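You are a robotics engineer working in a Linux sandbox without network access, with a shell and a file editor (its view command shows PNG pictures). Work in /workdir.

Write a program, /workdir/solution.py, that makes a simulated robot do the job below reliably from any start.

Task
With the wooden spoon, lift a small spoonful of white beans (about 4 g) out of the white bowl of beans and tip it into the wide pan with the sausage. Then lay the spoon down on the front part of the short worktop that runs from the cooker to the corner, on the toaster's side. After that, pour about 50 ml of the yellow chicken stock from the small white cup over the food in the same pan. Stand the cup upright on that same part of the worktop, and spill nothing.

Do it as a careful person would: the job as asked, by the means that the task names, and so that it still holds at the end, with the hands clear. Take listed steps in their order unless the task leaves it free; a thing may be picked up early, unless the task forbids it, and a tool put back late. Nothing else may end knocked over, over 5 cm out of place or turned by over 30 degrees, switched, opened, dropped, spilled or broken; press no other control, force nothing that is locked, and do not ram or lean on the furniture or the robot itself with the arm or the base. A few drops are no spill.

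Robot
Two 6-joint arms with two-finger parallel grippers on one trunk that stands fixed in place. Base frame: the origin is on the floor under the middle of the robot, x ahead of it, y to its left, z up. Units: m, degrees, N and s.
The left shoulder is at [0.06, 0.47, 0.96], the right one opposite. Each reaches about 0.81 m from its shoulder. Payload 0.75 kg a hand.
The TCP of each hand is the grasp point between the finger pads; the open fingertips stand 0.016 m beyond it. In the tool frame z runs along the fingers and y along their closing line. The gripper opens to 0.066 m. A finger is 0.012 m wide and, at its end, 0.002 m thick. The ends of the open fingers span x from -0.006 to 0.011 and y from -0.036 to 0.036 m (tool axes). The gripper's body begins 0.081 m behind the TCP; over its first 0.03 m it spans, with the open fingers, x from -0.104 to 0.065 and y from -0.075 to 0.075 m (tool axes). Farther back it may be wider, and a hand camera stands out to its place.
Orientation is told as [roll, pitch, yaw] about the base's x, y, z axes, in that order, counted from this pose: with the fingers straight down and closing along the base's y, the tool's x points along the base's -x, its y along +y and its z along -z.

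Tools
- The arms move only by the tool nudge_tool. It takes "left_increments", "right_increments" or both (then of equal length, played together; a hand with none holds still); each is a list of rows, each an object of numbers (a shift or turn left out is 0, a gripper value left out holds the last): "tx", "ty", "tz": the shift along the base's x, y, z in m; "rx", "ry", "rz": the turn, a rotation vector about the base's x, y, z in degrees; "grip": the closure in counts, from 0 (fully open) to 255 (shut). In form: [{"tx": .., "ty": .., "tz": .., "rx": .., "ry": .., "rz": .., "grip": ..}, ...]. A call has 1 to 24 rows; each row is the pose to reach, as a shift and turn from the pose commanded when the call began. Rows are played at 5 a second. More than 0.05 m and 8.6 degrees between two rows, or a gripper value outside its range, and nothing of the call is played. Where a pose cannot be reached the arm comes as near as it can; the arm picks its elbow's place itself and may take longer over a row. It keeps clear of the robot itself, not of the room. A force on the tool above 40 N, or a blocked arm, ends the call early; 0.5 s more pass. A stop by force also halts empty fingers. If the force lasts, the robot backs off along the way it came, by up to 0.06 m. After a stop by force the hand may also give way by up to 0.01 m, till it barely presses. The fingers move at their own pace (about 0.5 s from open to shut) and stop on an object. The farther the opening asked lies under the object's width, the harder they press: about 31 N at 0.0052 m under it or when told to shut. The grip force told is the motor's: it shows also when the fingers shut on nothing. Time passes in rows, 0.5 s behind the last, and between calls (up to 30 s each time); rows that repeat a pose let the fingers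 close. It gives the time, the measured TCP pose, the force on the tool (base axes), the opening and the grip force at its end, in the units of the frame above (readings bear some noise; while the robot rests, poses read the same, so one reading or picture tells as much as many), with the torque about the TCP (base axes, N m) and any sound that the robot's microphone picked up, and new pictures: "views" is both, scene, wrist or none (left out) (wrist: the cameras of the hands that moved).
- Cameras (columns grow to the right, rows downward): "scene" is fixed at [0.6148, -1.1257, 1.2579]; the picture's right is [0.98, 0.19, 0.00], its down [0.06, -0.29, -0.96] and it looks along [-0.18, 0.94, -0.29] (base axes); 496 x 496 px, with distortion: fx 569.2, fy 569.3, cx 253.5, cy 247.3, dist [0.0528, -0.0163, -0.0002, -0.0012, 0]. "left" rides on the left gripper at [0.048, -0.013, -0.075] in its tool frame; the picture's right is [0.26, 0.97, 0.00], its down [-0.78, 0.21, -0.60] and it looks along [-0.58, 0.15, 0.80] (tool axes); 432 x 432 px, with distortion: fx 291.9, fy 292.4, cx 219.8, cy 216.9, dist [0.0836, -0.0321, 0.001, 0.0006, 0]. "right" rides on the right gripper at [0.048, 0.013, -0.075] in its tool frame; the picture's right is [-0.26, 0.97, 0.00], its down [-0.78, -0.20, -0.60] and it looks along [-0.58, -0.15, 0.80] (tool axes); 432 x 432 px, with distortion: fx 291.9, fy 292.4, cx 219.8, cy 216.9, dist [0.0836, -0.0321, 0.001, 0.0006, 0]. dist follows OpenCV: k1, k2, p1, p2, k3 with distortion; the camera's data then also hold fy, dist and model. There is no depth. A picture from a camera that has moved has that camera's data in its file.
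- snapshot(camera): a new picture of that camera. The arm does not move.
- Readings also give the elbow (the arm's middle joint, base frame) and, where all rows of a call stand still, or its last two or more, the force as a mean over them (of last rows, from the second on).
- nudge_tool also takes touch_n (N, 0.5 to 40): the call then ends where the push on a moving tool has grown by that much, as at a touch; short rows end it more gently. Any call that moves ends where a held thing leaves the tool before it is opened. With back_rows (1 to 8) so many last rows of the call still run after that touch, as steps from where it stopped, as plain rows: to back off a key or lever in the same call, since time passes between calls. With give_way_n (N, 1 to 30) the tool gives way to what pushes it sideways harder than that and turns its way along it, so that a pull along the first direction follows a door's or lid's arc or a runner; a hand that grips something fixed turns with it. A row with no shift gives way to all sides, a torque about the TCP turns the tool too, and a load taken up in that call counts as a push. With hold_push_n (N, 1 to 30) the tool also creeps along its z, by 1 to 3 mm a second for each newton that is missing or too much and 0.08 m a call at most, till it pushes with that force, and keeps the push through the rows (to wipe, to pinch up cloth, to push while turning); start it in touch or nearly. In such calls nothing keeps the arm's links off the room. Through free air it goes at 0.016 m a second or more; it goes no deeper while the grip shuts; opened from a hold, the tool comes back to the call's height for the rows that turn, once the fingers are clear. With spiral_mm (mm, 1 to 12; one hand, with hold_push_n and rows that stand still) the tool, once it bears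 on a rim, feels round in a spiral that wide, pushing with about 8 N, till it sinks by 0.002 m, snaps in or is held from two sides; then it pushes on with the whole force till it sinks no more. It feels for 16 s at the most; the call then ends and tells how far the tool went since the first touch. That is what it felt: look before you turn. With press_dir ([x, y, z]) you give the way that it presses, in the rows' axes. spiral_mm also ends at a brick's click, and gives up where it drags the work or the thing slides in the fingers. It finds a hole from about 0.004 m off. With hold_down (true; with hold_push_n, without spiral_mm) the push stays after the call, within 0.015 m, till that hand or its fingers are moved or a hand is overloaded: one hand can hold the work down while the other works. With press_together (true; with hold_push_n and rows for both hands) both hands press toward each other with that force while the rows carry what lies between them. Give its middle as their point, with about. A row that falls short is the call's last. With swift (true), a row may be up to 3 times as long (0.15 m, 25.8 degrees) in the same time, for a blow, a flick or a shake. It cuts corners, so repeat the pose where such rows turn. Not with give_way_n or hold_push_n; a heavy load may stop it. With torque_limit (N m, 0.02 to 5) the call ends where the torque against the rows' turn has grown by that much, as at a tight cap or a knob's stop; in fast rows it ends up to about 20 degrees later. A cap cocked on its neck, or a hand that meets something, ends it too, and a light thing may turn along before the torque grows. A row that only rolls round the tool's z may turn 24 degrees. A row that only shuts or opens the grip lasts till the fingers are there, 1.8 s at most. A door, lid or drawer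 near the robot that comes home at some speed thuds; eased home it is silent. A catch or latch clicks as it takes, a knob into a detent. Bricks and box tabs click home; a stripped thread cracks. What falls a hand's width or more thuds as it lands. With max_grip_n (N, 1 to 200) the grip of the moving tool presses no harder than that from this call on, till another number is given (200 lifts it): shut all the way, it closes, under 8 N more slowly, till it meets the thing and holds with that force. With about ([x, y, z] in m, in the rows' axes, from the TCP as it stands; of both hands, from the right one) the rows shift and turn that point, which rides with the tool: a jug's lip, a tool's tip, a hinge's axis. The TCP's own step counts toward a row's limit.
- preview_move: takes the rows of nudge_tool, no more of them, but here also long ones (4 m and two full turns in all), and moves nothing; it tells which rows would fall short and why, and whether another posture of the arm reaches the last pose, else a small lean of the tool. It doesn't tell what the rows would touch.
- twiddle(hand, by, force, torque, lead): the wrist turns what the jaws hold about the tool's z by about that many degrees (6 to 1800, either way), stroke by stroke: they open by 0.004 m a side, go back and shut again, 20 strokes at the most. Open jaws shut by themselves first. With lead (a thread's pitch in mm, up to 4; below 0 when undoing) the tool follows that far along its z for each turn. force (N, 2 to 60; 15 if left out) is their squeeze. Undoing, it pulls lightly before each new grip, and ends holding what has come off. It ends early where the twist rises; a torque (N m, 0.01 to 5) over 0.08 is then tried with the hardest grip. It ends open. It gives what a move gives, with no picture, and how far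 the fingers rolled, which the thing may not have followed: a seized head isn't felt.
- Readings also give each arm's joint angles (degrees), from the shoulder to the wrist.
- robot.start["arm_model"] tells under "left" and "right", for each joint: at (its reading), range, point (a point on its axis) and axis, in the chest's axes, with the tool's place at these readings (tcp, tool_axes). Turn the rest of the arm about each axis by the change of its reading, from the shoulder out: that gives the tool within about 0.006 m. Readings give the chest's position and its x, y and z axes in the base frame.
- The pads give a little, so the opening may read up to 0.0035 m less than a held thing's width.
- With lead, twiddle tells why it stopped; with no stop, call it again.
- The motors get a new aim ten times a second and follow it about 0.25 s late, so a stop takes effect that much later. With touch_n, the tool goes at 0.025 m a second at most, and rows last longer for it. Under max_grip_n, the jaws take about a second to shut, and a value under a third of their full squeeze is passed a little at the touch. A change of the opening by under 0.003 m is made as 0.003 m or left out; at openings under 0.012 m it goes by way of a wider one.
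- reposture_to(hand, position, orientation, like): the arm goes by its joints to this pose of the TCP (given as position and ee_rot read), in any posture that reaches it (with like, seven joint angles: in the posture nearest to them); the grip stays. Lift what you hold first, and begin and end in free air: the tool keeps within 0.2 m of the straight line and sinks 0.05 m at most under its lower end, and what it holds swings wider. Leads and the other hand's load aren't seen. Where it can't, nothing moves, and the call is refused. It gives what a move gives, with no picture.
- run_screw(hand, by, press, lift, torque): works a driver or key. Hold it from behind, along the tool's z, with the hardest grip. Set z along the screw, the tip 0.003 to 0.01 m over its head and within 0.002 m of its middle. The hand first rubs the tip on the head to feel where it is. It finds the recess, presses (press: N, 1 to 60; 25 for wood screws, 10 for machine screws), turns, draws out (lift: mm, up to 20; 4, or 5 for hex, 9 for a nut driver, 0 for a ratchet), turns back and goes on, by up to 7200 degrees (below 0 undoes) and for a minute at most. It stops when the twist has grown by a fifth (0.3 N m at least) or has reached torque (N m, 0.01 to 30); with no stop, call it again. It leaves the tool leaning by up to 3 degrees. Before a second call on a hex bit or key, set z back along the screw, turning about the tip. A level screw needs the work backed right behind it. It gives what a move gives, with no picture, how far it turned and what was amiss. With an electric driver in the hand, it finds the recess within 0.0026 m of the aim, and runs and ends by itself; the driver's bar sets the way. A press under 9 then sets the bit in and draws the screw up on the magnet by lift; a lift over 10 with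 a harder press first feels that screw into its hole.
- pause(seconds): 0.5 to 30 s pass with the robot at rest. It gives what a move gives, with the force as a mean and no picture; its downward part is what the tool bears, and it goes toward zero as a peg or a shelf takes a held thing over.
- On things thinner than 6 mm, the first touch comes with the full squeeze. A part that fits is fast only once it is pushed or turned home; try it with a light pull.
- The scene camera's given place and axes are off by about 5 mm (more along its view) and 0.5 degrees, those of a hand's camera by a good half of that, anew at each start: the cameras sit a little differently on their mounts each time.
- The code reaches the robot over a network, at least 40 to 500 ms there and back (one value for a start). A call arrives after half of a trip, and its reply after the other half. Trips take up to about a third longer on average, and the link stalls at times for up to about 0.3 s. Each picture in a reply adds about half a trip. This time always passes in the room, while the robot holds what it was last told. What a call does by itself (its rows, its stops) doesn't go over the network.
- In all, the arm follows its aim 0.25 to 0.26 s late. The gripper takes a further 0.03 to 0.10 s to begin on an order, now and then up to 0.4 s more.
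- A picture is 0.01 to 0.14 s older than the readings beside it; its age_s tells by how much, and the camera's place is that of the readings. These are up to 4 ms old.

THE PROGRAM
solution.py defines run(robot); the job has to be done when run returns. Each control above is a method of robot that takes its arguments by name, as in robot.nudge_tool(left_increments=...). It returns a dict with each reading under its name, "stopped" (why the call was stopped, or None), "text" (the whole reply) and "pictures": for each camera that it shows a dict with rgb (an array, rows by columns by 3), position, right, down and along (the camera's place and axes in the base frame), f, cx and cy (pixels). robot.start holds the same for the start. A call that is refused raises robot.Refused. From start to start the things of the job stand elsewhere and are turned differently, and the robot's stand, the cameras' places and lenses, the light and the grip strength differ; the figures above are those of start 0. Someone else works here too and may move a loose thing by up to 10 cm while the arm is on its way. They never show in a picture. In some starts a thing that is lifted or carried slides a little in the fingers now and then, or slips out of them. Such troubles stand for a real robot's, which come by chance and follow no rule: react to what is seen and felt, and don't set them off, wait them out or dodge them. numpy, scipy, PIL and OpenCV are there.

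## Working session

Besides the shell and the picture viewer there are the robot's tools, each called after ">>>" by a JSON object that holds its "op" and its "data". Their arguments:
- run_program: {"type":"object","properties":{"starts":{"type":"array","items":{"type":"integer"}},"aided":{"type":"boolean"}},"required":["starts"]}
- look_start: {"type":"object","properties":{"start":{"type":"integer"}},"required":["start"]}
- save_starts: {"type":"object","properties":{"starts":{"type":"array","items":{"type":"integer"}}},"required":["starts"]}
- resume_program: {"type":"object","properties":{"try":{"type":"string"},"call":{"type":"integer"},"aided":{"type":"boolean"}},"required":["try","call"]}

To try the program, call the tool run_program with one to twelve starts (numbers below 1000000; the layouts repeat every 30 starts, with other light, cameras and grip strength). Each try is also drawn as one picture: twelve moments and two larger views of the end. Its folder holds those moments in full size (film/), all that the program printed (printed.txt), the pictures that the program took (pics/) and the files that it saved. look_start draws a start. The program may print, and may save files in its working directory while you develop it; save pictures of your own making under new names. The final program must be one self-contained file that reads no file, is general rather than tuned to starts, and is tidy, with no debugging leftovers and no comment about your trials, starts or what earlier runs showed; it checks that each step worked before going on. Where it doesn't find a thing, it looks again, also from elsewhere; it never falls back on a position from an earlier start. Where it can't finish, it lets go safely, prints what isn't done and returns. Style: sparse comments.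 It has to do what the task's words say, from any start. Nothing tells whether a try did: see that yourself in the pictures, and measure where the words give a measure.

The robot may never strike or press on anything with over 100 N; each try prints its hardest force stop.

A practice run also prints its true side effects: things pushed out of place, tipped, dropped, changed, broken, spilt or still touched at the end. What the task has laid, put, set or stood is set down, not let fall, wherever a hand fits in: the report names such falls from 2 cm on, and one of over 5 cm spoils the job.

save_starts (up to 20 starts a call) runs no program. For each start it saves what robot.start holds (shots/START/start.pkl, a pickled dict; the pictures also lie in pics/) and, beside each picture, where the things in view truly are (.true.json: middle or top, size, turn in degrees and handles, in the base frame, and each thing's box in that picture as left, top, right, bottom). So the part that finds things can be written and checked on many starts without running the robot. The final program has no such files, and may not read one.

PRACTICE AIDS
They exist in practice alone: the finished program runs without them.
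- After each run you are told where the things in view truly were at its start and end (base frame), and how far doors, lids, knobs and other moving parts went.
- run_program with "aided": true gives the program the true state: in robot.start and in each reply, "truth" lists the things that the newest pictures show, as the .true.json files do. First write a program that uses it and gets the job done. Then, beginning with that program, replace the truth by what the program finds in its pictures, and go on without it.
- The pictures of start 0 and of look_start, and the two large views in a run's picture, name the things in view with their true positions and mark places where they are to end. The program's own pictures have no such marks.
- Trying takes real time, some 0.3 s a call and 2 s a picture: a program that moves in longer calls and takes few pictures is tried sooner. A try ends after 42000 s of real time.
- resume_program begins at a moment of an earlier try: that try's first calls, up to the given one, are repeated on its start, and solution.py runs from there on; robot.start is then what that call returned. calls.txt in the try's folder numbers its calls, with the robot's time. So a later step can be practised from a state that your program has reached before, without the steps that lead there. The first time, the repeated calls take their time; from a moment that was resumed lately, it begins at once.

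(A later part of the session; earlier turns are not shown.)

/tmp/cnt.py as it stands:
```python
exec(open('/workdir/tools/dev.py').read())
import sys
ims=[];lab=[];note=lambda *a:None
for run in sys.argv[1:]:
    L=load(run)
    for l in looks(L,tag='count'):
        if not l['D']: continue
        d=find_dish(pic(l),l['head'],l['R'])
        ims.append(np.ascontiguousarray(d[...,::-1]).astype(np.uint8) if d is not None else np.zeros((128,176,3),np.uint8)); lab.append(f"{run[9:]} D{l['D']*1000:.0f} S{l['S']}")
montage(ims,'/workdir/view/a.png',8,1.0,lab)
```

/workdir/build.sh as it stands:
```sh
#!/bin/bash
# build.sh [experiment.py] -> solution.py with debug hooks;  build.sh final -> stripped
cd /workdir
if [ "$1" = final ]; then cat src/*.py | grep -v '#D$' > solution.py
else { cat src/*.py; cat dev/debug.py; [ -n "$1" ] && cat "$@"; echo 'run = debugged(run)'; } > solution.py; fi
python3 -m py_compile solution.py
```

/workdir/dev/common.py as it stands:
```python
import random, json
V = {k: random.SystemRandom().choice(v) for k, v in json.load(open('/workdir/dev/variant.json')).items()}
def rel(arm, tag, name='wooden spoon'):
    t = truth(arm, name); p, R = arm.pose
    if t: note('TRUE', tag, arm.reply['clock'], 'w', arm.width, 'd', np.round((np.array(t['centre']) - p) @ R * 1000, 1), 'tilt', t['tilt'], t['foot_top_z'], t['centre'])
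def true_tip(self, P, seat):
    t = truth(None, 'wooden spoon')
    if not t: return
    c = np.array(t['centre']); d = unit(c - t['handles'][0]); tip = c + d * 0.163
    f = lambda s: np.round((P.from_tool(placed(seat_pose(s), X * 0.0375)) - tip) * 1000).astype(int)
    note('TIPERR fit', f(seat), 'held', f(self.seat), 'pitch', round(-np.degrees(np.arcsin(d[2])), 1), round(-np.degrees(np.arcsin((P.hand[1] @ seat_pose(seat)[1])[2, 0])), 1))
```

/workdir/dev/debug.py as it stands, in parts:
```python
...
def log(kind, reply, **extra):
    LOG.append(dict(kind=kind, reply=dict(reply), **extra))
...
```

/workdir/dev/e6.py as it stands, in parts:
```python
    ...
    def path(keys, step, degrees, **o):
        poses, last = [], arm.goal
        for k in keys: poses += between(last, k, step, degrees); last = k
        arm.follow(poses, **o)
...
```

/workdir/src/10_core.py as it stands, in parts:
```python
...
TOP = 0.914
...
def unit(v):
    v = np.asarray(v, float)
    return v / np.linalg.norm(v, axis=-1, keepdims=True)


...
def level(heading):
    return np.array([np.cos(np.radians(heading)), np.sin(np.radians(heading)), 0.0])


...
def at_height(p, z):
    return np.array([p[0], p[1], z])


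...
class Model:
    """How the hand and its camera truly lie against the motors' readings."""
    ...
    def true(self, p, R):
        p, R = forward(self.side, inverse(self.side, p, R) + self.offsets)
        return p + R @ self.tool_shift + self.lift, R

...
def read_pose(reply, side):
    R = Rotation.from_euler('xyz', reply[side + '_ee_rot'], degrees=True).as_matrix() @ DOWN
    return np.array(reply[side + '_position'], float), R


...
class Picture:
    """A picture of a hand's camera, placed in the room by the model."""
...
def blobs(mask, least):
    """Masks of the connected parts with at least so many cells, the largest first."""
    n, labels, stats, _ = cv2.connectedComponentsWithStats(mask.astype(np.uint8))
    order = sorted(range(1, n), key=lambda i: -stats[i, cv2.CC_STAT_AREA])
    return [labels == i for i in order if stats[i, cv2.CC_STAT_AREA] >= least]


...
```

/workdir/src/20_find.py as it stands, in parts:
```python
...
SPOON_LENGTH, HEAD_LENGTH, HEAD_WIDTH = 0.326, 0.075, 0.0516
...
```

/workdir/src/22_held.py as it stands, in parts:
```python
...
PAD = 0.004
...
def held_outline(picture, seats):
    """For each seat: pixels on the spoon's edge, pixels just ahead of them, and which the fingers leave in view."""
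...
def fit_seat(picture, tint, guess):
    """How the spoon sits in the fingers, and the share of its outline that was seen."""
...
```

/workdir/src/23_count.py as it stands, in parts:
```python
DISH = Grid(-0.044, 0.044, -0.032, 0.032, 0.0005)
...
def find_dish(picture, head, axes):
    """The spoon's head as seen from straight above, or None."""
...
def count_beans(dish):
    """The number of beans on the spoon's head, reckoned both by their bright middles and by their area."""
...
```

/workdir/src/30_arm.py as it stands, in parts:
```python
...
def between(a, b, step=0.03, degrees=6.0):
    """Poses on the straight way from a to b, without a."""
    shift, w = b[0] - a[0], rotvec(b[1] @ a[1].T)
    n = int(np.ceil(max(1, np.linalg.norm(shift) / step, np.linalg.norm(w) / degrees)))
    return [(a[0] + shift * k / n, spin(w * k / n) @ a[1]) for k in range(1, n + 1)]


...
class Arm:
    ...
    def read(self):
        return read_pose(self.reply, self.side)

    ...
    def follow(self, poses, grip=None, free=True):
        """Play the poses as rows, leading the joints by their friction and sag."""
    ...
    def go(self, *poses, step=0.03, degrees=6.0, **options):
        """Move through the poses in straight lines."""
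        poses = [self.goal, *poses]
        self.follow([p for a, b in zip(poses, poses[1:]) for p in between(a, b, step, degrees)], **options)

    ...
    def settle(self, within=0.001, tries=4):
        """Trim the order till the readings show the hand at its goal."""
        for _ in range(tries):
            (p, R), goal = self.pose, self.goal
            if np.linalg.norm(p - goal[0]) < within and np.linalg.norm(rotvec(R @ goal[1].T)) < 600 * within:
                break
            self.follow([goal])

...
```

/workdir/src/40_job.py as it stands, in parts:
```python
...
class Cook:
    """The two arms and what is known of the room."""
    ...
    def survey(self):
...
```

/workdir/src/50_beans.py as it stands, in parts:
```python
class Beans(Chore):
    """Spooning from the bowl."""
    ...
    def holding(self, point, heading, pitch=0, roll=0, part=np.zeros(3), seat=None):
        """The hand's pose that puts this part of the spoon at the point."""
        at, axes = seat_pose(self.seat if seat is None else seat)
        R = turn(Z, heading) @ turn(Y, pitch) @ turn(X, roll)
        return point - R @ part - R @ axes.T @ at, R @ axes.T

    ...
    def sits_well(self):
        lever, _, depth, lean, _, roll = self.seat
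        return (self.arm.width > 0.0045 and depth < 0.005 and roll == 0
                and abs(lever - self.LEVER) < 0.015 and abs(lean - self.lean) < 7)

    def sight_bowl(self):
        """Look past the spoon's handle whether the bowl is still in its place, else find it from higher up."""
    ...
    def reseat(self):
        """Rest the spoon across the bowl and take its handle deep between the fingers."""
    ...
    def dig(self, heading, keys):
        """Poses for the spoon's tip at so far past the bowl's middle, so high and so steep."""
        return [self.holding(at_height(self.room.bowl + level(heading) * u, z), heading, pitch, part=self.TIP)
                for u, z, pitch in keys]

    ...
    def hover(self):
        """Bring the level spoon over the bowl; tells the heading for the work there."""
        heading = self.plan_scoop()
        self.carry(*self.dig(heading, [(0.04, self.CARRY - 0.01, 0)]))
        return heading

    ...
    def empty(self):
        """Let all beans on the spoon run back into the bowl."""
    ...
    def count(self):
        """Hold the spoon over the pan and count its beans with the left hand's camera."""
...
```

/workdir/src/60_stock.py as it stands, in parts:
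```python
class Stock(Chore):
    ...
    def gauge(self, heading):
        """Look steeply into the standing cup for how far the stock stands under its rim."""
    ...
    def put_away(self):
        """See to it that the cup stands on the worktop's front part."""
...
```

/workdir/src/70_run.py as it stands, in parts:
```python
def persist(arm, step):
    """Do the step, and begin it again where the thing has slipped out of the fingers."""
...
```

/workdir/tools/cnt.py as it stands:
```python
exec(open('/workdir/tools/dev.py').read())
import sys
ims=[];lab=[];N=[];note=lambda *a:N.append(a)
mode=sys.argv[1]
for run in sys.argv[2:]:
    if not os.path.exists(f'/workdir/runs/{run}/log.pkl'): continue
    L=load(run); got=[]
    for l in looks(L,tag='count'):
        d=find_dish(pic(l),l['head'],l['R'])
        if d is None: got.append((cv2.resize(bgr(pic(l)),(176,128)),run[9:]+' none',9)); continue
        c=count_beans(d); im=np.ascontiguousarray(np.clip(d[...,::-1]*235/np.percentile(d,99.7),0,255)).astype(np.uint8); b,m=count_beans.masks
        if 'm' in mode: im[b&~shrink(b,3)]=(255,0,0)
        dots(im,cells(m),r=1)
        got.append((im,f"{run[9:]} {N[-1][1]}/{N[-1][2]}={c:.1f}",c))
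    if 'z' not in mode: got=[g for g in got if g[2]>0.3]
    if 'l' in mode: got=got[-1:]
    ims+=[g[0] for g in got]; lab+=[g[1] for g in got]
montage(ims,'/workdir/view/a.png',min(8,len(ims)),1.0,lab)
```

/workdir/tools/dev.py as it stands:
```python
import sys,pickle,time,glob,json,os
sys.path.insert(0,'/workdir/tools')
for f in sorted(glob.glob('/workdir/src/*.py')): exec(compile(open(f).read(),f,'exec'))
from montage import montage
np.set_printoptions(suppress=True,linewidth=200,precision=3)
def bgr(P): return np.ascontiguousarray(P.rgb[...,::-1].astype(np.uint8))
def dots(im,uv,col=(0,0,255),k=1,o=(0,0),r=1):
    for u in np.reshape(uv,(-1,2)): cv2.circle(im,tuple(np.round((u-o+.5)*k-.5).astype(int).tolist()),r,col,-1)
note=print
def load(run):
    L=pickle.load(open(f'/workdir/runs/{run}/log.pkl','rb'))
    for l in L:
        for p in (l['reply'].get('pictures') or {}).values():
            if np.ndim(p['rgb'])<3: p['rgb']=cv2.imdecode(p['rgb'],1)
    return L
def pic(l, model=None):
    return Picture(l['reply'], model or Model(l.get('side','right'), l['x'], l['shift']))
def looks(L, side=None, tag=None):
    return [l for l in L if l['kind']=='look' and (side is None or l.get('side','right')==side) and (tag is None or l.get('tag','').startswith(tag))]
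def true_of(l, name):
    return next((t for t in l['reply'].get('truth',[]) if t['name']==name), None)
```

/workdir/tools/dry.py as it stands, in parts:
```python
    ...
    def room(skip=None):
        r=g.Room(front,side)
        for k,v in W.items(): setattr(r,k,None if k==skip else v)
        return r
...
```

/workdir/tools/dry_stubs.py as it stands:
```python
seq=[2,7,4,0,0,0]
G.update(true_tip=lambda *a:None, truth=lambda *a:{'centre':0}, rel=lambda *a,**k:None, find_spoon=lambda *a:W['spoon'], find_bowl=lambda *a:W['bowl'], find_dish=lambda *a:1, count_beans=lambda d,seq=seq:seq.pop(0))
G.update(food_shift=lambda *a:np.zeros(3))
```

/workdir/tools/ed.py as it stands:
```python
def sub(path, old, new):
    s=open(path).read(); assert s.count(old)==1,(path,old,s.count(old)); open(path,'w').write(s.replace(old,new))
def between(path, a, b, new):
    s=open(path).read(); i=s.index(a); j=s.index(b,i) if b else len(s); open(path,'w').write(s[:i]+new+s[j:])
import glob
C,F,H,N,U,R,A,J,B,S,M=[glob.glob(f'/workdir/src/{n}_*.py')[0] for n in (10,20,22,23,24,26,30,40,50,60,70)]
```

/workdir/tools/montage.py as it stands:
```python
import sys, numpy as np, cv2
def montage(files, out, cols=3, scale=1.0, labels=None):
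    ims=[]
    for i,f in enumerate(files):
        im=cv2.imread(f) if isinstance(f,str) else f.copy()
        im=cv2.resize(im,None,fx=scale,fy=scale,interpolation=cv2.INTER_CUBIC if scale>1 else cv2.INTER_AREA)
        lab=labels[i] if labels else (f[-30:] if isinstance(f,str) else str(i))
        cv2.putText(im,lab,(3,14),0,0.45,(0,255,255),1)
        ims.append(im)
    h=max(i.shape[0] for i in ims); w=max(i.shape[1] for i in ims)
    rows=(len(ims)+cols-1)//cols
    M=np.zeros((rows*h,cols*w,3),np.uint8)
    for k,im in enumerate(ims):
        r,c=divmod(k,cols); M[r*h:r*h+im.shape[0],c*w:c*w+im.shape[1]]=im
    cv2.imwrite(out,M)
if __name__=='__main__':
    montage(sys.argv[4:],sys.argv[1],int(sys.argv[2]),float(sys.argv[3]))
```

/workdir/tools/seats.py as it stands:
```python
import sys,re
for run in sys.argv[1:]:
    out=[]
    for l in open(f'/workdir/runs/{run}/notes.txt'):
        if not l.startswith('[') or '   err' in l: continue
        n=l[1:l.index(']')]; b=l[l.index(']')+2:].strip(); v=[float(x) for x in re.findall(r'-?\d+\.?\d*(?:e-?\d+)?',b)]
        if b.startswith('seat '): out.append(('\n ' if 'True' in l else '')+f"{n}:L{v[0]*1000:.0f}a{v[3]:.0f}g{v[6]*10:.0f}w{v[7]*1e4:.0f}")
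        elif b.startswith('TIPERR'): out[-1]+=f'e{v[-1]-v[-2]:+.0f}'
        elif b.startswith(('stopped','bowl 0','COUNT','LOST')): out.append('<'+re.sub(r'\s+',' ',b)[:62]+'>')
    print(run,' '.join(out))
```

```bash
cd /workdir && for r in 016_start0 016_start3; do grep -v Trace runs/$r/notes.txt | grep -E '^\[(3[2-9])\]' | sed -E 's/np.float(64|32)\(([^)]*)\)/\2/g; s/([0-9]\.[0-9]{4})[0-9]+/\1/g; s/ +/ /g' | cut -c1-120; grep -A1 'in pour\|in serve' runs/$r/notes.txt | tail -2; tail -3 runs/$r/calls.txt | tr '\n' ';'; done
cat > /tmp/a.py <<'EOF'
exec(open('/workdir/tools/dev.py').read())
ims=[];lab=[]
for run in ('016_start0','016_start3','016_start14','026_start3'):
    f=sorted(glob.glob(f'/workdir/runs/{run}/film.png'))[0]; im=cv2.imread(f); ims.append(im[700:900,220:480]); lab.append(run)
montage(ims,'/workdir/view/a.png',4,1.2,lab)
EOF
python3 /tmp/a.py
```

```text
[32] straddle [-0.0011 -0.0005 0.0004 56.4031 -1.6724] 0.6875
[32] TRUE open 46.3 w 0.0659 d [ 15.2 4.5 -11.6] tilt 0 [0.914, 0.986] [0.509, -0.331, 0.95]
[33] err [ 2.6 0.3 -0.5] [ 0. -0.2 0.1] [-6.8, -5.2, 1.3] 0.0429
[34] hold [-0.0015 -0.0002 0.0005 56.0137 -1.1027] 0.7
[34] TRUE held 48.3 w 0.0429 d [ 14.9 4.5 -11.7] tilt 0 [0.914, 0.986] [0.51, -0.331, 0.95]
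[34] PLAN final 69.2194 off 0.07 heading -10.0 [1.025, 1.03, 1.034]
[35] err [-1. 0.8 -5.6] [0.2 0.5 0.3] [1.7, 0.3, -10.8] 0.0435
[36] hold [ 0.0082 0.0016 0.0079 38.5916 -0.9312] 0.25
[36] TRUE held 51.6 w 0.0435 d [41.5 4.6 5.7] tilt 1 [0.975, 1.048] [0.505, -0.33, 1.011]
[37] stopped: stopped in row 19 (right hand): the held thing left the tool; the commanded pose is now the measured one [
  File "solution.py", line 1051, in pour
    arm.carry(self.above(plan))
35 51.6 s nudge_tool;36 51.9 s snapshot;37 57.6 s nudge_tool;[32] straddle [ 0.0005 0.0017 0.0015 56.4919 -0.0832] 0.6375
[32] TRUE open 46.5 w 0.0659 d [ 14.5 20.1 -10.3] tilt 0 [0.914, 0.986] [0.525, -0.265, 0.95]
[33] err [ 1.5 -0.3 -0.5] [ 0.2 -0.1 -0.2] [-11.6, -6.4, 2.4] 0.0425
[34] hold [-0.0019 -0.0019 0.0016 56.5981 -1.2746] 0.5875
[34] TRUE held 48.5 w 0.0425 d [ 15.1 15.9 -11.7] tilt 0 [0.914, 0.986] [0.525, -0.268, 0.95]
[34] PLAN final 67.6895 off 0.0199 heading -10.0 [1.012, 1.0, 0.986]
[35] err [ 1.9 1.7 -8.1] [ 0. 1.1 -0.3] [2.2, 0.7, -10.7] 0.0437
[36] hold [ 0.0056 0.0018 0.0101 45.9622 -0.6445] 0.325
[36] TRUE held 51.9 w 0.0437 d [65.2 11.7 77.7] tilt 74 [0.905, 0.987] [0.568, -0.272, 0.946]
[37] stopped: stopped in row 1 (right hand): the held thing left the tool; the commanded pose is now the measured one []
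  File "solution.py", line 1051, in pour
    arm.carry(self.above(plan))
35 51.9 s nudge_tool;36 52.1 s snapshot;37 54.0 s nudge_tool;
```

View /workdir/view/a.png

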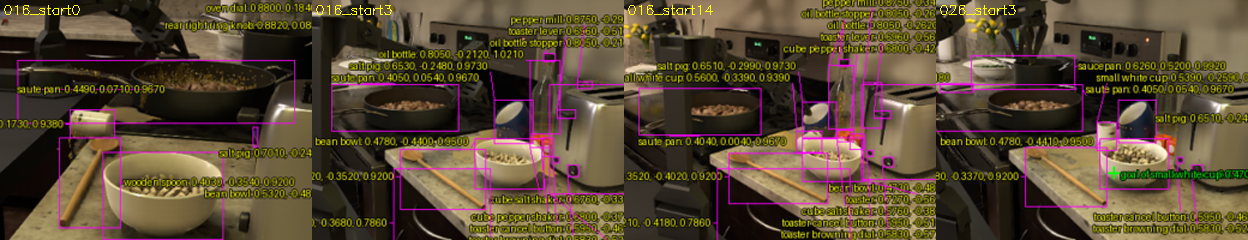

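```bash
cd /workdir && sed -i "s/elif b.startswith(('stopped','bowl 0','COUNT','LOST')).*/elif b.startswith('COUNT'): out.append(f'<{v[-1]:.0f}>')/" tools/seats.py && python3 tools/seats.py 026_start3 026_start10; tail -22 runs/026_start10/notes.txt | grep -E '^    ' | cut -c1-110 | head -4; grep -h 'bowl 0' runs/026_*/notes.txt | awk '{printf "%s:%.2f ", $3,$NF}'; echo; grep -h 'bean level' runs/026_*/notes.txt | awk '{printf "%.3f:%.2f ", $4,$5}'
```

```text
026_start3 
 41:L105a10g9w104e-1 45:L107a10g8w92e-0 
 54:L111a20g8w63e-1 57:L117a21g8w63e-0 62:L118a18g8w63e+0 69:L115a20g5w63e+2 <8> 75:L119a19g7w63e+2 81:L118a20g5w63e+2 <6> 87:L114a18g8w63e-1 93:L112a20g5w63e+2 <6> 99:L107a18g7w63e-0 106:L102a19g5w63e+0 <6> 112:L112a18g8w63e-0 118:L112a18g6w63e-1 <6> 124:L116a20g6w59e+1 131:L116a21g5w59e+2 <6> 137:L130a22g7w59e+3 144:L130a25g4w41e+5 <6> 153:L130a22g3w30e+0 
 165:L108a22g6w70e+1 168:L101a21g8w70e+0 173:L103a20g8w70e+0 180:L102a20g6w70e+0 <1> 187:L100a20g8w70e+0 192:L108a20g7w70e+0 198:L108a21g5w70e+1 <2> 205:L108a20g8w70e+0 209:L105a19g8w67e-0 216:L105a25g5w63e+0 <1> 223:L105a25g8w63e+0 228:L92a19g8w63e+0 235:L92a18g6w63e-0 <2> 243:L84a18g6w63e-0 247:L89a18g6w63e-0 250:L90a18g8w63e-0
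026_start10 
 39:L107a0g7w92e+0 43:L108a0g9w92e-0 
 54:L109a21g8w67e-1 57:L115a22g9w63e-0 62:L109a16g8w63e-1 69:L109a17g6w63e-0 <7> 75:L108a17g8w63e-1 81:L109a17g7w63e-1 <5> 87:L109a18g8w63e-1 93:L110a19g6w59e+1 <5> 99:L112a20g7w59e+2 106:L129a22g6w52e+4 <5> 112:L129a22g7w44e+2 118:L123a19g7w44e+0 <0> 124:L115a18g8w44e-1 
 133:L110a20g8w63e-1 136:L110a21g8w59e+0 141:L125a22g8w59e+3 147:L123a23g6w56e+4 <7> 153:L126a23g8w56e+3 159:L123a24g6w56e+4 <6> 165:L151a26g7w41e+5 171:L151a31g3w26e+10 <6>
    persist(cook.arm, step)
    ~~~~~~~^^^^^^^^^^^^^^^^
    return step()
    self.fill()
0.19:0.39 0.19:0.32 0.19:0.41 0.19:0.27 0.19:0.28 0.19:0.40 0.19:0.44 0.19:0.41 0.19:0.42 0.19:0.42 0.19:0.48 0.19:0.47 0.19:0.48 0.19:0.37 0.19:0.47 0.19:0.43 0.19:0.44 0.19:0.46 0.19:0.39 0.19:0.43 0.19:0.38 0.19:0.24 0.26:0.31 0.19:0.40 0.19:0.38 0.19:0.36 0.19:0.36 0.19:0.36 0.19:0.46 0.19:0.38 0.19:0.40 0.19:0.41 0.19:0.40 0.19:0.39 0.19:0.40 0.19:0.42 0.19:0.42 0.19:0.42 0.19:0.36 0.19:0.42 0.19:0.38 0.19:0.41 0.19:0.44 0.19:0.41 0.19:0.28 0.19:0.29 0.19:0.30 0.19:0.34 0.19:0.33 0.19:0.31 
0.957:0.88 0.956:0.85 0.957:0.78 0.954:0.86 0.956:0.84 0.955:0.89 0.954:0.86 0.955:0.88 
```

```bash
cd /workdir && python3 tools/cnt.py n 026_start3 026_start14 026_start2 026_start7; for r in 026_start3 026_start10; do grep TIPERR runs/$r/notes.txt | sed -E 's/^\[([0-9]+)\].*held \[([^]]*)\].*/\1:\2/; s/ +/,/g; s/:,/:/' | awk 'NR%2==0' | tr '\n' ' '; echo; done
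```

```text
45:0,-22,6 57:-7,-17,8 69:11,-17,4 81:12,-18,4 93:11,-16,2 106:4,-27,4 118:2,-26,5 131:12,-19,-3 144:24,-8,-11 165:-1,-2,4 173:1,-6,-2 187:-1,-10,-10 198:17,-7,0 209:3,-7,-3 223:-2,-10,-5 235:6,-19,4 247:8,-20,4 
43:-8,-4,5 57:-8,0,10 69:-11,-4,6 81:-11,-5,8 93:-10,-5,7 106:-7,-6,-1 118:9,6,-9 133:-4,-3,1 141:-9,-3,3 153:5,6,-8 165:4,8,-11 
```

View /workdir/view/a.png

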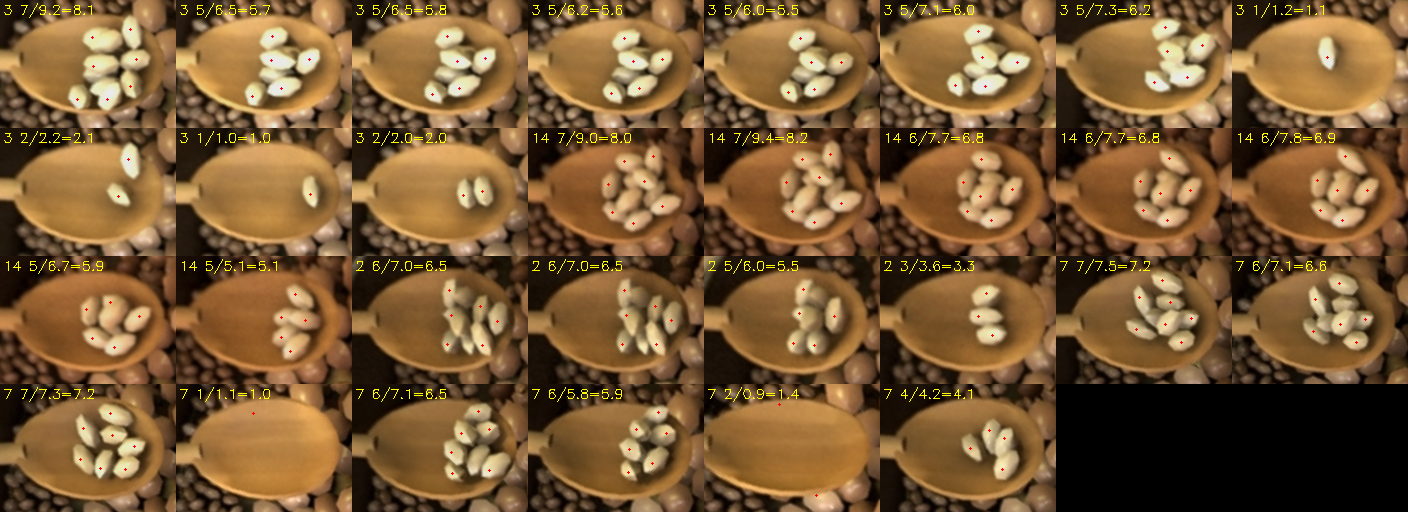

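```bash
cd /workdir && cat > dev/e11.py <<'EOF'
def run(robot):
    cook = Cook(robot); cook.survey(); arm, room = cook.arm, cook.room
    b = Beans(cook); b.gauge(); b.lean = 20; persist(arm, b.take); b.sight_bowl(); b.reseat()
    rng = random.SystemRandom()
    def stroke(depth, end):
        top, low = b.level, max(b.level - depth, TOP + 0.014)
        u0 = -0.028 if end > 0.03 else -0.018
        u1 = u0 + (top - low) + 0.006
        return ((u0, top + 0.014, 46), (u1, (top + 2 * low) / 3 + 0.003, 42), ((u1 + end) / 2, low, 36), (end, low + 0.003, 31),
                (end + 0.002, top, 21), (end + 0.003, top + 0.025, 12))
    def shed(h, style, pitch):
        def pose(pitch, roll=0, du=0, dv=0, z=0.0):
            return b.holding(at_height(room.bowl + level(h) * (0.015 + du) + level(h + 90) * dv, b.RIM - 0.004 + z), h, pitch, roll, part=b.TIP)
        if style == 'C': poses = [pose(pitch, r) for r in (0, 8, 15, 22, 22, 15, 8, 0, -8, -15, -22, -22, -15, -8, 0)]
        elif style == 'A': poses = [pose(pitch, du=d * 0.010) for d in (0, -.5, .7, -1, 1, -1, 1, -1, 1, -.7, .3, 0)]
        elif style == 'B': poses = [pose(pitch, dv=d * 0.012) for d in (0, -.5, .7, -1, 1, -1, 1, -1, 1, -.7, .3, 0)]
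        else: poses = [pose(pitch)]
        up = b.dig(h, [(0.03, b.RIM + 0.02, 0), (0.04, b.CARRY - 0.01, 0)])
        arm.follow(between(arm.goal, poses[0], 0.012, 4) + poses + between(poses[-1], up[0], 0.012, 6) + between(*up, 0.015))
    n = 0
    while n < 62:
        b.sight_bowl()
        if not b.sits_well(): b.empty(); b.reseat()
        h = b.hover(); D, end, style = rng.choice([0.009, 0.013, 0.017]), rng.choice([0.022, 0.04]), rng.choice('ABC')
        keys = stroke(D, end)
        arm.go(*b.dig(h, keys[:1]), step=0.015, degrees=5); arm.settle(0.0015, 2); b.load = 4
        arm.go(*b.dig(h, keys[1:]), step=0.005, degrees=2.5, free=False)
        seq = []
        for k in range(7):
            shed(h, style, 17 + 3 * k); b.count(); n += 1; seq.append(b.load)
            if b.load <= 4 or arm.width < 0.0045: break
            h = b.hover()
        note('SERIES', round(D * 1000), round(end * 1000), style, seq)
    b.put_away()
EOF
cat > /tmp/a.py <<'EOF'
exec(open('/workdir/tools/dev.py').read())
note=lambda *a:None
D=[]
for run in sorted(glob.glob('/workdir/runs/02[56]*')):
    run=os.path.basename(run); L=load(run)
    for l in looks(L,tag='count'):
        d=find_dish(pic(l),l['head'],l['R'])
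        if d is None: print(run,'none'); continue
        D.append((run,d))
pickle.dump(D,open('/workdir/view/dishes.pkl','wb'))
last=None
for run,d in D:
    c=count_beans(d); b,m=count_beans.masks
    x, y = np.moveaxis(DISH.xy / [HEAD_LENGTH / 2, HEAD_WIDTH / 2], 2, 0); out = np.hypot(x, y / (1 + 0.115 * x))
    r,_,bl=np.moveaxis(cv2.GaussianBlur(d,(0,0),1.5)+6,2,0); lb=np.log(bl); dog=cv2.GaussianBlur(lb,(0,0),4)-cv2.GaussianBlur(lb,(0,0),9)
    if c>0.2 and run[-2:] in ('t7','14','t3'): print(run[9:] if run!=last else '',[int(100*dog[k].max()) for k in blobs(b,1)],end=''); last=run
EOF
python3 /tmp/a.py
```

```text
14 [47] [51] [48] [47] [51] [48] [42]3 [50] [52] [56] [55] [55] [57] [50] [48] [50, 51] [47] [39]7 [52] [53] [51] [19] [54] [55] [15, 28] [50, 47]
```

```bash
cd /workdir && python3 - <<'EOF'
exec(open('/workdir/tools/ed.py').read())
between(N,"    beans = np.any([np.zeros","    relief = b * beans",'''    bumps = (cv2.GaussianBlur(np.log(b), (0, 0), 4) - cv2.GaussianBlur(np.log(b), (0, 0), 9) > 0.24) & (out < 0.92)
    beans = np.any([np.zeros_like(beans)] + [blob for blob in blobs(beans, 160) if bumps[blob].any()], 0)
''')
EOF
./build.sh dev/common.py dev/e11.py && sed -i 's/^seq=.*/seq=[2,7,4,0,0,0]+[5,3]*40/' tools/dry_stubs.py && OMP_NUM_THREADS=1 python3 tools/dry.py '[4,22,5,9,12]' '[0]'
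```

```text
5 runs 0 bad; rows 7907.0 calls 645.0
```

>>> {"op": "run_program", "data": {"starts": [34,22,14,9], "aided": true}}

```text
start 34: the program ran to its end; ended at 663 s after 277 calls; force stops 0; side effects: wooden spoon is still touched; picture: runs/027_start34/film.png
truly, at the start (base frame, m): wooden spoon middle [0.352, -0.402, 0.92], turned 93.0 degrees; bean bowl middle [0.478, -0.49, 0.95], turned -90.0 degrees; saute pan middle [0.316, -0.006, 0.967], turned -171.0 degrees; short worktop top [0.47, -0.44, 0.914], turned -90.0 degrees; small white cup middle [0.499, -0.281, 0.95], turned -155.0 degrees; phone middle [0.375, 0.645, 0.918], turned -72.0 degrees; saucepan middle [0.626, 0.47, 0.992], turned 142.0 degrees; toaster cancel button middle [0.596, -0.518, 0.952], slid to -0.0 (shut 0.0, open 0.002)
truly, at the end (base frame, m): wooden spoon middle [0.472, -0.49, 1.046], turned 66.0 degrees; bean bowl middle [0.479, -0.491, 0.95], turned -92.0 degrees; saute pan middle [0.316, -0.006, 0.967], turned -171.0 degrees; short worktop top [0.47, -0.44, 0.914], turned -90.0 degrees; small white cup middle [0.499, -0.281, 0.95], turned -155.0 degrees; toaster cancel button middle [0.596, -0.518, 0.952], slid to -0.0 (shut 0.0, open 0.002); toaster browning dial middle [0.584, -0.577, 0.952], turned to 100.0 degrees (shut 0.0, open 250.0); cube pepper shaker middle [0.68, -0.422, 0.933], turned -81.0 degrees; toaster lever middle [0.696, -0.562, 1.04], slid to -0.0 (shut 0.0, open 0.076); salt pig middle [0.651, -0.299, 0.973], turned -108.0 degrees; toaster middle [0.727, -0.567, 1.009], turned -98.0 degrees; oil bottle middle [0.805, -0.262, 1.021], turned -90.0 degrees; oil bottle stopper middle [0.805, -0.262, 1.14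], turned -90.0 degrees; rear right ring knob middle [0.832, 0.038, 1.135], turned to 0.0 degrees (shut 0.0, open 165.0); oven dial middle [0.83, 0.134, 1.135], turned to 0.0 degrees (shut 0.0, open 260.0); front right ring knob middle [0.832, -0.036, 1.135], turned to 0.0 degrees (shut 0.0, open 165.0)
truly, parts that move: toaster cancel button slides from 0 (shut) to 2 (open) mm: -0 at the start, -0 to -0 on the way, -0 at the end; toaster browning dial turns from 0 (shut) to 250 (open) degrees: 100 at the start, 100 to 100 on the way, 100 at the end; gadget drawer slides from 0 (shut) to 380 (open) mm: 0 at the start, 0 to 0 on the way, 0 at the end; toaster lever slides from 0 (shut) to 76 (open) mm: -0 at the start, -0 to -0 on the way, -0 at the end; rear right ring knob turns from 0 (shut) to 165 (open) degrees: 0 at the start, 0 to 0 on the way, 0 at the end; oven dial turns from 0 (shut) to 260 (open) degrees: 0 at the start, 0 to 0 on the way, 0 at the end; front right ring knob turns from 0 (shut) to 165 (open) degrees: 0 at the start, 0 to 0 on the way, 0 at the end
CRASH .py", line 1115, in check_seat
    raise Lost('the spoon left the fingers')
<run_path>.Lost: the spoon left the fingers

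start 22: the program ran to its end; ended at 462 s after 223 calls; force stops 0; side effects: wooden spoon is still touched; picture: runs/027_start22/film.png
truly, at the start (base frame, m): wooden spoon middle [0.395, -0.295, 0.92], turned -98.0 degrees; bean bowl middle [0.528, -0.44, 0.95], turned -90.0 degrees; saute pan middle [0.372, 0.056, 0.967], turned 178.0 degrees; short worktop top [0.52, -0.39, 0.914], turned -90.0 degrees; small white cup middle [0.586, -0.278, 0.95], turned 35.0 degrees; phone middle [0.425, 0.695, 0.918], turned -72.0 degrees
truly, at the end (base frame, m): wooden spoon middle [0.466, -0.507, 1.201], turned 58.0 degrees; bean bowl middle [0.532, -0.452, 0.95], turned -74.0 degrees; saute pan middle [0.372, 0.056, 0.967], turned 178.0 degrees; short worktop top [0.52, -0.39, 0.914], turned -90.0 degrees; small white cup middle [0.586, -0.278, 0.95], turned 35.0 degrees; toaster browning dial middle [0.633, -0.527, 0.952], turned to 100.0 degrees (shut 0.0, open 250.0); toaster cancel button middle [0.645, -0.468, 0.952], slid to -0.0 (shut 0.0, open 0.002); toaster lever middle [0.746, -0.512, 1.04], slid to -0.0 (shut 0.0, open 0.076); toaster middle [0.777, -0.517, 1.009], turned -98.0 degrees; cube pepper shaker middle [0.73, -0.372, 0.933], turned -81.0 degrees; cube salt shaker middle [0.726, -0.333, 0.933], turned -86.0 degrees; rear right ring knob middle [0.882, 0.088, 1.135], turned to 0.0 degrees (shut 0.0, open 165.0); salt pig middle [0.701, -0.249, 0.973], turned -108.0 degrees; front right ring knob middle [0.882, 0.014, 1.135], turned to 0.0 degrees (shut 0.0, open 165.0)
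truly, parts that move: toaster cancel button slides from 0 (shut) to 2 (open) mm: -0 at the start, -0 to -0 on the way, -0 at the end; toaster browning dial turns from 0 (shut) to 250 (open) degrees: 100 at the start, 100 to 100 on the way, 100 at the end; gadget drawer slides from 0 (shut) to 380 (open) mm: 0 at the start, 0 to 0 on the way, 0 at the end; toaster lever slides from 0 (shut) to 76 (open) mm: -0 at the start, -0 to -0 on the way, -0 at the end; rear right ring knob turns from 0 (shut) to 165 (open) degrees: 0 at the start, 0 to 0 on the way, 0 at the end; oven dial turns from 0 (shut) to 260 (open) degrees: 0 at the start, 0 to 0 on the way, 0 at the end; front right ring knob turns from 0 (shut) to 165 (open) degrees: 0 at the start, 0 to 0 on the way, 0 at the end
CRASH line 1146, in sight_bowl
    raise Trouble('the bowl is not to be seen')
<run_path>.Trouble: the bowl is not to be seen

start 14: the program ran to its end; ended at 1748 s after 639 calls; force stops 0; side effects: wooden spoon is still touched; something was spilt; picture: runs/027_start14/film.png
truly, at the start (base frame, m): wooden spoon middle [0.352, -0.402, 0.92], turned 93.0 degrees; bean bowl middle [0.473, -0.486, 0.95], turned -89.0 degrees; saute pan middle [0.404, 0.004, 0.967], turned -154.0 degrees; short worktop top [0.47, -0.44, 0.914], turned -90.0 degrees; small white cup middle [0.497, -0.352, 0.95], turned -61.0 degrees; phone middle [0.375, 0.645, 0.918], turned -72.0 degrees; saucepan middle [0.626, 0.47, 0.992], turned 142.0 degrees
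truly, at the end (base frame, m): wooden spoon middle [0.443, -0.493, 1.039], turned 100.0 degrees; bean bowl middle [0.475, -0.488, 0.95], turned -93.0 degrees; saute pan middle [0.404, 0.004, 0.967], turned -154.0 degrees; small white cup middle [0.497, -0.352, 0.95], turned -61.0 degrees; toaster cancel button middle [0.595, -0.518, 0.952], slid to -0.0 (shut 0.0, open 0.002); toaster browning dial middle [0.583, -0.577, 0.952], turned to 100.0 degrees (shut 0.0, open 250.0); gadget drawer middle [0.521, -0.418, 0.786], slid to 0.0 (shut 0.0, open 0.38); cube pepper shaker middle [0.68, -0.422, 0.933], turned -81.0 degrees; cube salt shaker middle [0.676, -0.383, 0.933], turned -86.0 degrees; toaster lever middle [0.696, -0.562, 1.04], slid to -0.0 (shut 0.0, open 0.076); salt pig middle [0.651, -0.299, 0.973], turned -108.0 degrees; toaster middle [0.727, -0.567, 1.009], turned -98.0 degrees; microwave time dial middle [0.54, 0.15, 1.487], turned to 0.0 degrees (shut 0.0, open 240.0); microwave stop button middle [0.548, 0.075, 1.49], slid to -0.0 (shut 0.0, open 0.002); microwave start button middle [0.548, 0.03, 1.49], slid to -0.0 (shut 0.0, open 0.002); oven dial middle [0.83, 0.134, 1.135], turned to 0.0 degrees (shut 0.0, open 260.0)
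truly, parts that move: toaster cancel button slides from 0 (shut) to 2 (open) mm: -0 at the start, -0 to -0 on the way, -0 at the end; toaster browning dial turns from 0 (shut) to 250 (open) degrees: 100 at the start, 100 to 100 on the way, 100 at the end; gadget drawer slides from 0 (shut) to 380 (open) mm: 0 at the start, 0 to 0 on the way, 0 at the end; toaster lever slides from 0 (shut) to 76 (open) mm: -0 at the start, -0 to -0 on the way, -0 at the end; microwave start button slides from 0 (shut) to 2 (open) mm: -0 at the start, -0 to -0 on the way, -0 at the end; microwave stop button slides from 0 (shut) to 2 (open) mm: -0 at the start, -0 to -0 on the way, -0 at the end; microwave time dial turns from 0 (shut) to 240 (open) degrees: 0 at the start, 0 to 0 on the way, 0 at the end; oven dial turns from 0 (shut) to 260 (open) degrees: 0 at the start, 0 to 0 on the way, 0 at the end
CRASH .py", line 1115, in check_seat
    raise Lost('the spoon left the fingers')
<run_path>.Lost: the spoon left the fingers

start 9: the program ran to its end; ended at 2614 s after 1042 calls; force stops 0; side effects: spilled 6 ml or g; something was spilt; picture: runs/027_start9/film.png
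truly, at the start (base frame, m): wooden spoon middle [0.349, -0.423, 0.92], turned 89.0 degrees; bean bowl middle [0.479, -0.458, 0.95], turned -5.0 degrees; saute pan middle [0.404, 0.054, 0.967], turned -154.0 degrees; short worktop top [0.47, -0.39, 0.914], turned -90.0 degrees; small white cup middle [0.448, -0.324, 0.95], turned -21.0 degrees; phone middle [0.375, 0.695, 0.918], turned -72.0 degrees; toaster cancel button middle [0.596, -0.468, 0.952], slid to -0.0 (shut 0.0, open 0.002); toaster browning dial middle [0.584, -0.527, 0.952], turned to 100.0 degrees (shut 0.0, open 250.0); saucepan middle [0.626, 0.52, 0.992], turned 142.0 degrees; toaster lever middle [0.696, -0.512, 1.04], slid to -0.0 (shut 0.0, open 0.076)
truly, at the end (base frame, m): wooden spoon middle [0.362, -0.365, 0.92], turned 92.0 degrees; bean bowl middle [0.48, -0.46, 0.95], turned -11.0 degrees; saute pan middle [0.404, 0.054, 0.967], turned -154.0 degrees; short worktop top [0.47, -0.39, 0.914], turned -90.0 degrees; small white cup middle [0.448, -0.324, 0.95], turned -21.0 degrees; phone middle [0.375, 0.695, 0.918], turned -72.0 degrees; salt pig middle [0.651, -0.249, 0.973], turned -108.0 degrees; toaster cancel button middle [0.596, -0.468, 0.952], slid to -0.0 (shut 0.0, open 0.002); cube salt shaker middle [0.676, -0.333, 0.933], turned -86.0 degrees; saucepan middle [0.626, 0.52, 0.992], turned 142.0 degrees; gadget drawer middle [0.521, -0.368, 0.786], slid to 0.0 (shut 0.0, open 0.38)
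truly, parts that move: toaster cancel button slides from 0 (shut) to 2 (open) mm: -0 at the start, -0 to -0 on the way, -0 at the end; toaster browning dial turns from 0 (shut) to 250 (open) degrees: 100 at the start, 100 to 100 on the way, 100 at the end; toaster lever slides from 0 (shut) to 76 (open) mm: -0 at the start, -0 to -0 on the way, -0 at the end; gadget drawer slides from 0 (shut) to 380 (open) mm: 0 at the start, 0 to 0 on the way, 0 at the end; oven dial turns from 0 (shut) to 260 (open) degrees: 0 at the start, 0 to 0 on the way, 0 at the end; rear right ring knob turns from 0 (shut) to 165 (open) degrees: 0 at the start, 0 to 0 on the way, 0 at the end; front right ring knob turns from 0 (shut) to 165 (open) degrees: 0 at the start, 0 to 0 on the way, 0 at the end; oven light button slides from 0 (shut) to 2 (open) mm: -0 at the start, -0 to -0 on the way, -0 at the end
CRASH  line 990, in locate
    raise Trouble(f'the {name} is not to be seen')
<run_path>.Trouble: the spoon is not to be seen
```

```bash
cd /workdir; for r in 34 22 14 9; do echo -n "$r: "; grep -E 'SERIES|\] rest' runs/027_start$r/notes.txt | sed -E 's/.*\] rest.*/R/; s/.*SERIES ([0-9]+) ([0-9]+) (.) /\1.\2\3/; s/, //g' | tr '\n' ' '; echo; done; for r in 34 22 14; do python3 tools/seats.py 027_start$r | tail -1 | tail -c 420; done; grep 'bowl 0' runs/027_start22/notes.txt | tail -9 | sed -E 's/([0-9]\.[0-9]{3})[0-9]+/\1/g; s/ +/ /g'; grep -v '   err' runs/027_start9/notes.txt | grep -E '^\[10[0-9][0-9]\] spoon' | head -3
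```

```text
34: R 13.40A[98991089] R 9.22C[0] 17.22A[2] 13.22A[3] R 17.22B[2] 17.40A[7777] R 9.40B[0] 13.22B[6] R 
22: R 17.22C[1] R 13.40B[5555555] 13.40B[4] R 17.40C[551] 
14: R 17.40C[750] 17.40C[1099950] R 17.40C[87650] R 9.22B[1] 17.40A[6664] R 9.22C[0] 17.22B[3] R 9.40B[66654] R 9.40B[566552] R 9.40A[553] R 9.40B[767770] R 13.22A[2] 17.22B[0] 17.22C[4] 9.22B[3] R 
9: R 17.22C[1] 13.22A[4] 9.22C[0] 17.22B[3] R 13.40C[50] 13.22C[0] 17.40A[70] R 13.40A[0] 9.40C[0] 17.40C[0] 13.22A[0] 17.40A[0] 13.22B[0] R 9.40B[0] R 9.22B[0] 13.40B[550] 17.22B[7674] 13.22B[555] R 13.40C[0] R 13.40B[4] 17.40B[4] R 17.22B[1] 17.22B[2] 17.22B[0] 9.40B[5] R 13.40B[3] R 13.22A[0] 9.22B[0] 13.40A[664] 13.40B[554] 17.22A[0] 9.40A[0] R 9.22A[1] 9.22A[2] R 17.22B[1] 13.22C[0] 17.40A[4] R 13.40C[0] 13.40C[0] 9.22B[1] 9.40B[52] 9.40A[1] R 13.22A[0] 13.40B[5660] 17.40B[4] 
 243:L115a23g7w68e+2 252:L101a20g7w61e-1 265:L102a20g6w44e+0
 175:L112a20g8w61e-1 185:L124a38g4w61e+22 194:L124a22g4w61e+1 198:L124a21g6w61e+0 207:L128a20g4w61e-1
 577:L110a20g9w67e-0 585:L114a26g5w63e+2 598:L108a24g7w62e-1 610:L114a25g7w62e+2 623:L111a17g7w35e-0
[71] bowl 0.19 [0.000 0. 0. ] 0.411
[146] bowl 0.19 [0.000 0.000 0. ] 0.377
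[159] bowl 0.19 [0.000 0.000 0. ] 0.366
[211] bowl 0.19 [ 0.004 -0.011 0. ] 0.333
[213] bowl 0.26 [ 0.004 -0.012 0. ] 0.388
[215] bowl 0.28 [ 0.004 -0.012 0. ] 0.388
[217] bowl 0.3 [ 0.004 -0.011 0. ] 0.4
[219] bowl 0.26 [ 0.004 -0.011 0. ] 0.388
[221] bowl 0.3 [ 0.004 -0.012 0. ] 0.377
[1015] spoon None
[1017] spoon None
[1019] spoon None
```

```bash
cd /workdir && ls -la runs/027*/log.pkl | awk '{printf "%s ", $5}'; cat > tools/seatset.py <<'EOF'
exec(open('/workdir/tools/dev.py').read())
import re
out={}
for run in sys.argv[1:]:
    L=pickle.load(open(f'/workdir/runs/{run}/log.pkl','rb')); r0=L[0]['reply']
    for p in r0['pictures'].values(): p['rgb']=cv2.imdecode(p['rgb'],1)
    tint=Picture(r0,Model('right')).tint(); S=[]
    for l in looks(L,tag='seat'):
        t=true_of(l,'wooden spoon')
        if not t: continue
        m=Model('right',l['x'],l['shift']); p,R=m.true(*read_pose(l['reply'],'right'))
        c=np.array(t['centre']); d=unit(c-t['handles'][0]); dt=d@R
        l=dict(l); l['reply']={k:v for k,v in l['reply'].items() if k not in('truth','text')}
        l['lean']=np.degrees(np.arctan2(dt[2],-dt[0])); l['head']=c+d*0.1255; l['way']=d; l['p']=p+R[:,0]*PAD; S.append(l)
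    pickle.dump((tint,S),open(f'/workdir/sets/seat_{run}.pkl','wb')); print(run,len(S),end='; ')
EOF
mkdir -p sets && python3 tools/seatset.py 027_start34 027_start22 027_start14 027_start9 026_start3 026_start10 026_start7 026_start2 026_start0
for r in 027_start9 026_start10 027_start22; do echo; grep '\] seat' runs/$r/notes.txt | head -26 | sed -E 's/.*(True|False) \[//; s/\]//' | awk '{printf "%.1f,%.1f,%d ", $2*1000,$5,$7*10}'; done
```

```text
15823023 6463159 7964316 24108734 027_start34 26; 027_start22 20; 027_start14 65; 027_start9 94; 026_start3 35; 026_start10 23; 026_start7 29; 026_start2 18; 026_start0 17; 
-0.5,0.0,8 -0.4,0.0,8 -1.1,-0.2,8 0.0,0.1,5 -1.0,0.9,4 0.2,-0.0,5 -0.1,1.1,4 -0.7,-2.0,3 -0.6,-1.2,8 0.3,0.4,6 -0.6,0.8,4 -0.2,-0.2,6 0.4,0.2,6 -0.9,-2.2,4 -1.6,-1.8,4 -2.2,-0.5,7 -0.2,0.3,6 0.2,0.4,5 0.1,0.9,4 -0.8,0.1,5 0.2,1.4,4 -0.7,-3.0,4 -0.7,-2.2,5 -1.3,1.1,7 -0.4,-1.8,5 -0.3,0.2,8 
-0.1,0.0,7 -0.4,0.1,8 -0.3,0.0,8 -0.4,-0.0,8 0.4,0.9,7 0.1,0.4,6 0.0,0.7,7 0.3,0.4,6 -0.4,0.3,7 -0.3,0.1,5 -0.8,-0.6,6 -1.1,-1.6,5 -1.4,-1.6,7 -0.1,-0.4,6 -0.5,-0.2,8 -0.2,0.3,8 -0.3,-0.3,8 -1.3,-1.3,8 -1.3,-1.5,6 -1.5,-1.6,8 -1.1,-1.6,6 -2.0,-2.9,7 -0.5,-1.5,3 
-0.8,0.1,6 -0.8,-0.0,8 -0.5,0.2,8 -0.7,-0.0,6 -0.9,0.1,7 -1.2,0.4,8 -0.6,0.0,5 -0.4,-0.0,5 -0.5,0.3,5 -0.6,0.1,6 -0.5,-0.1,6 -0.8,-0.1,5 -0.6,0.1,5 -1.1,-0.2,5 -0.7,0.1,8 -0.9,0.1,7 -1.0,-2.7,4 -1.0,-3.3,3 -1.8,-1.4,5 0.4,-3.2,3 
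```

```bash
cd /workdir && cat > tools/seatlib.py <<'EOF'
exec(open('/workdir/tools/dev.py').read())
note=lambda *a:None
def seatset(run):
    tint,S=pickle.load(open(f'/workdir/sets/seat_{run}.pkl','rb'))
    for l in S:
        p=l['reply']['pictures']['right']; p['rgb']=cv2.imdecode(p['rgb'],1)
    return tint,S
EOF
cat > /tmp/a.py <<'EOF'
exec(open('/workdir/tools/seatlib.py').read())
ims=[];lab=[]
for run,idx in (('027_start9',(2,4,7,15)),('026_start10',(21,22)),('027_start22',(16,)),('027_start34',(25,))):
    tint,S=seatset(run)
    for i in idx:
        l=S[i]; P=pic(l); s,g=fit_seat(P,tint,l['seat']); im=(255*(bgr(P)/255)**0.7).astype(np.uint8); on,_,seen=held_outline(P,s[None]); dots(im,on[0,seen[0]],(255,255,0))
        ims.append(im[:,50:310]); lab.append(f"{run[9:]} a{s[3]:.0f} t{l['lean']:.0f} L{s[0]*1e3:.0f} w{P.width*1e4:.0f} g{g:.1f}")
montage(ims,'/workdir/view/a.png',8,0.72,lab)
EOF
python3 /tmp/a.py
```

```text
(no output)
```

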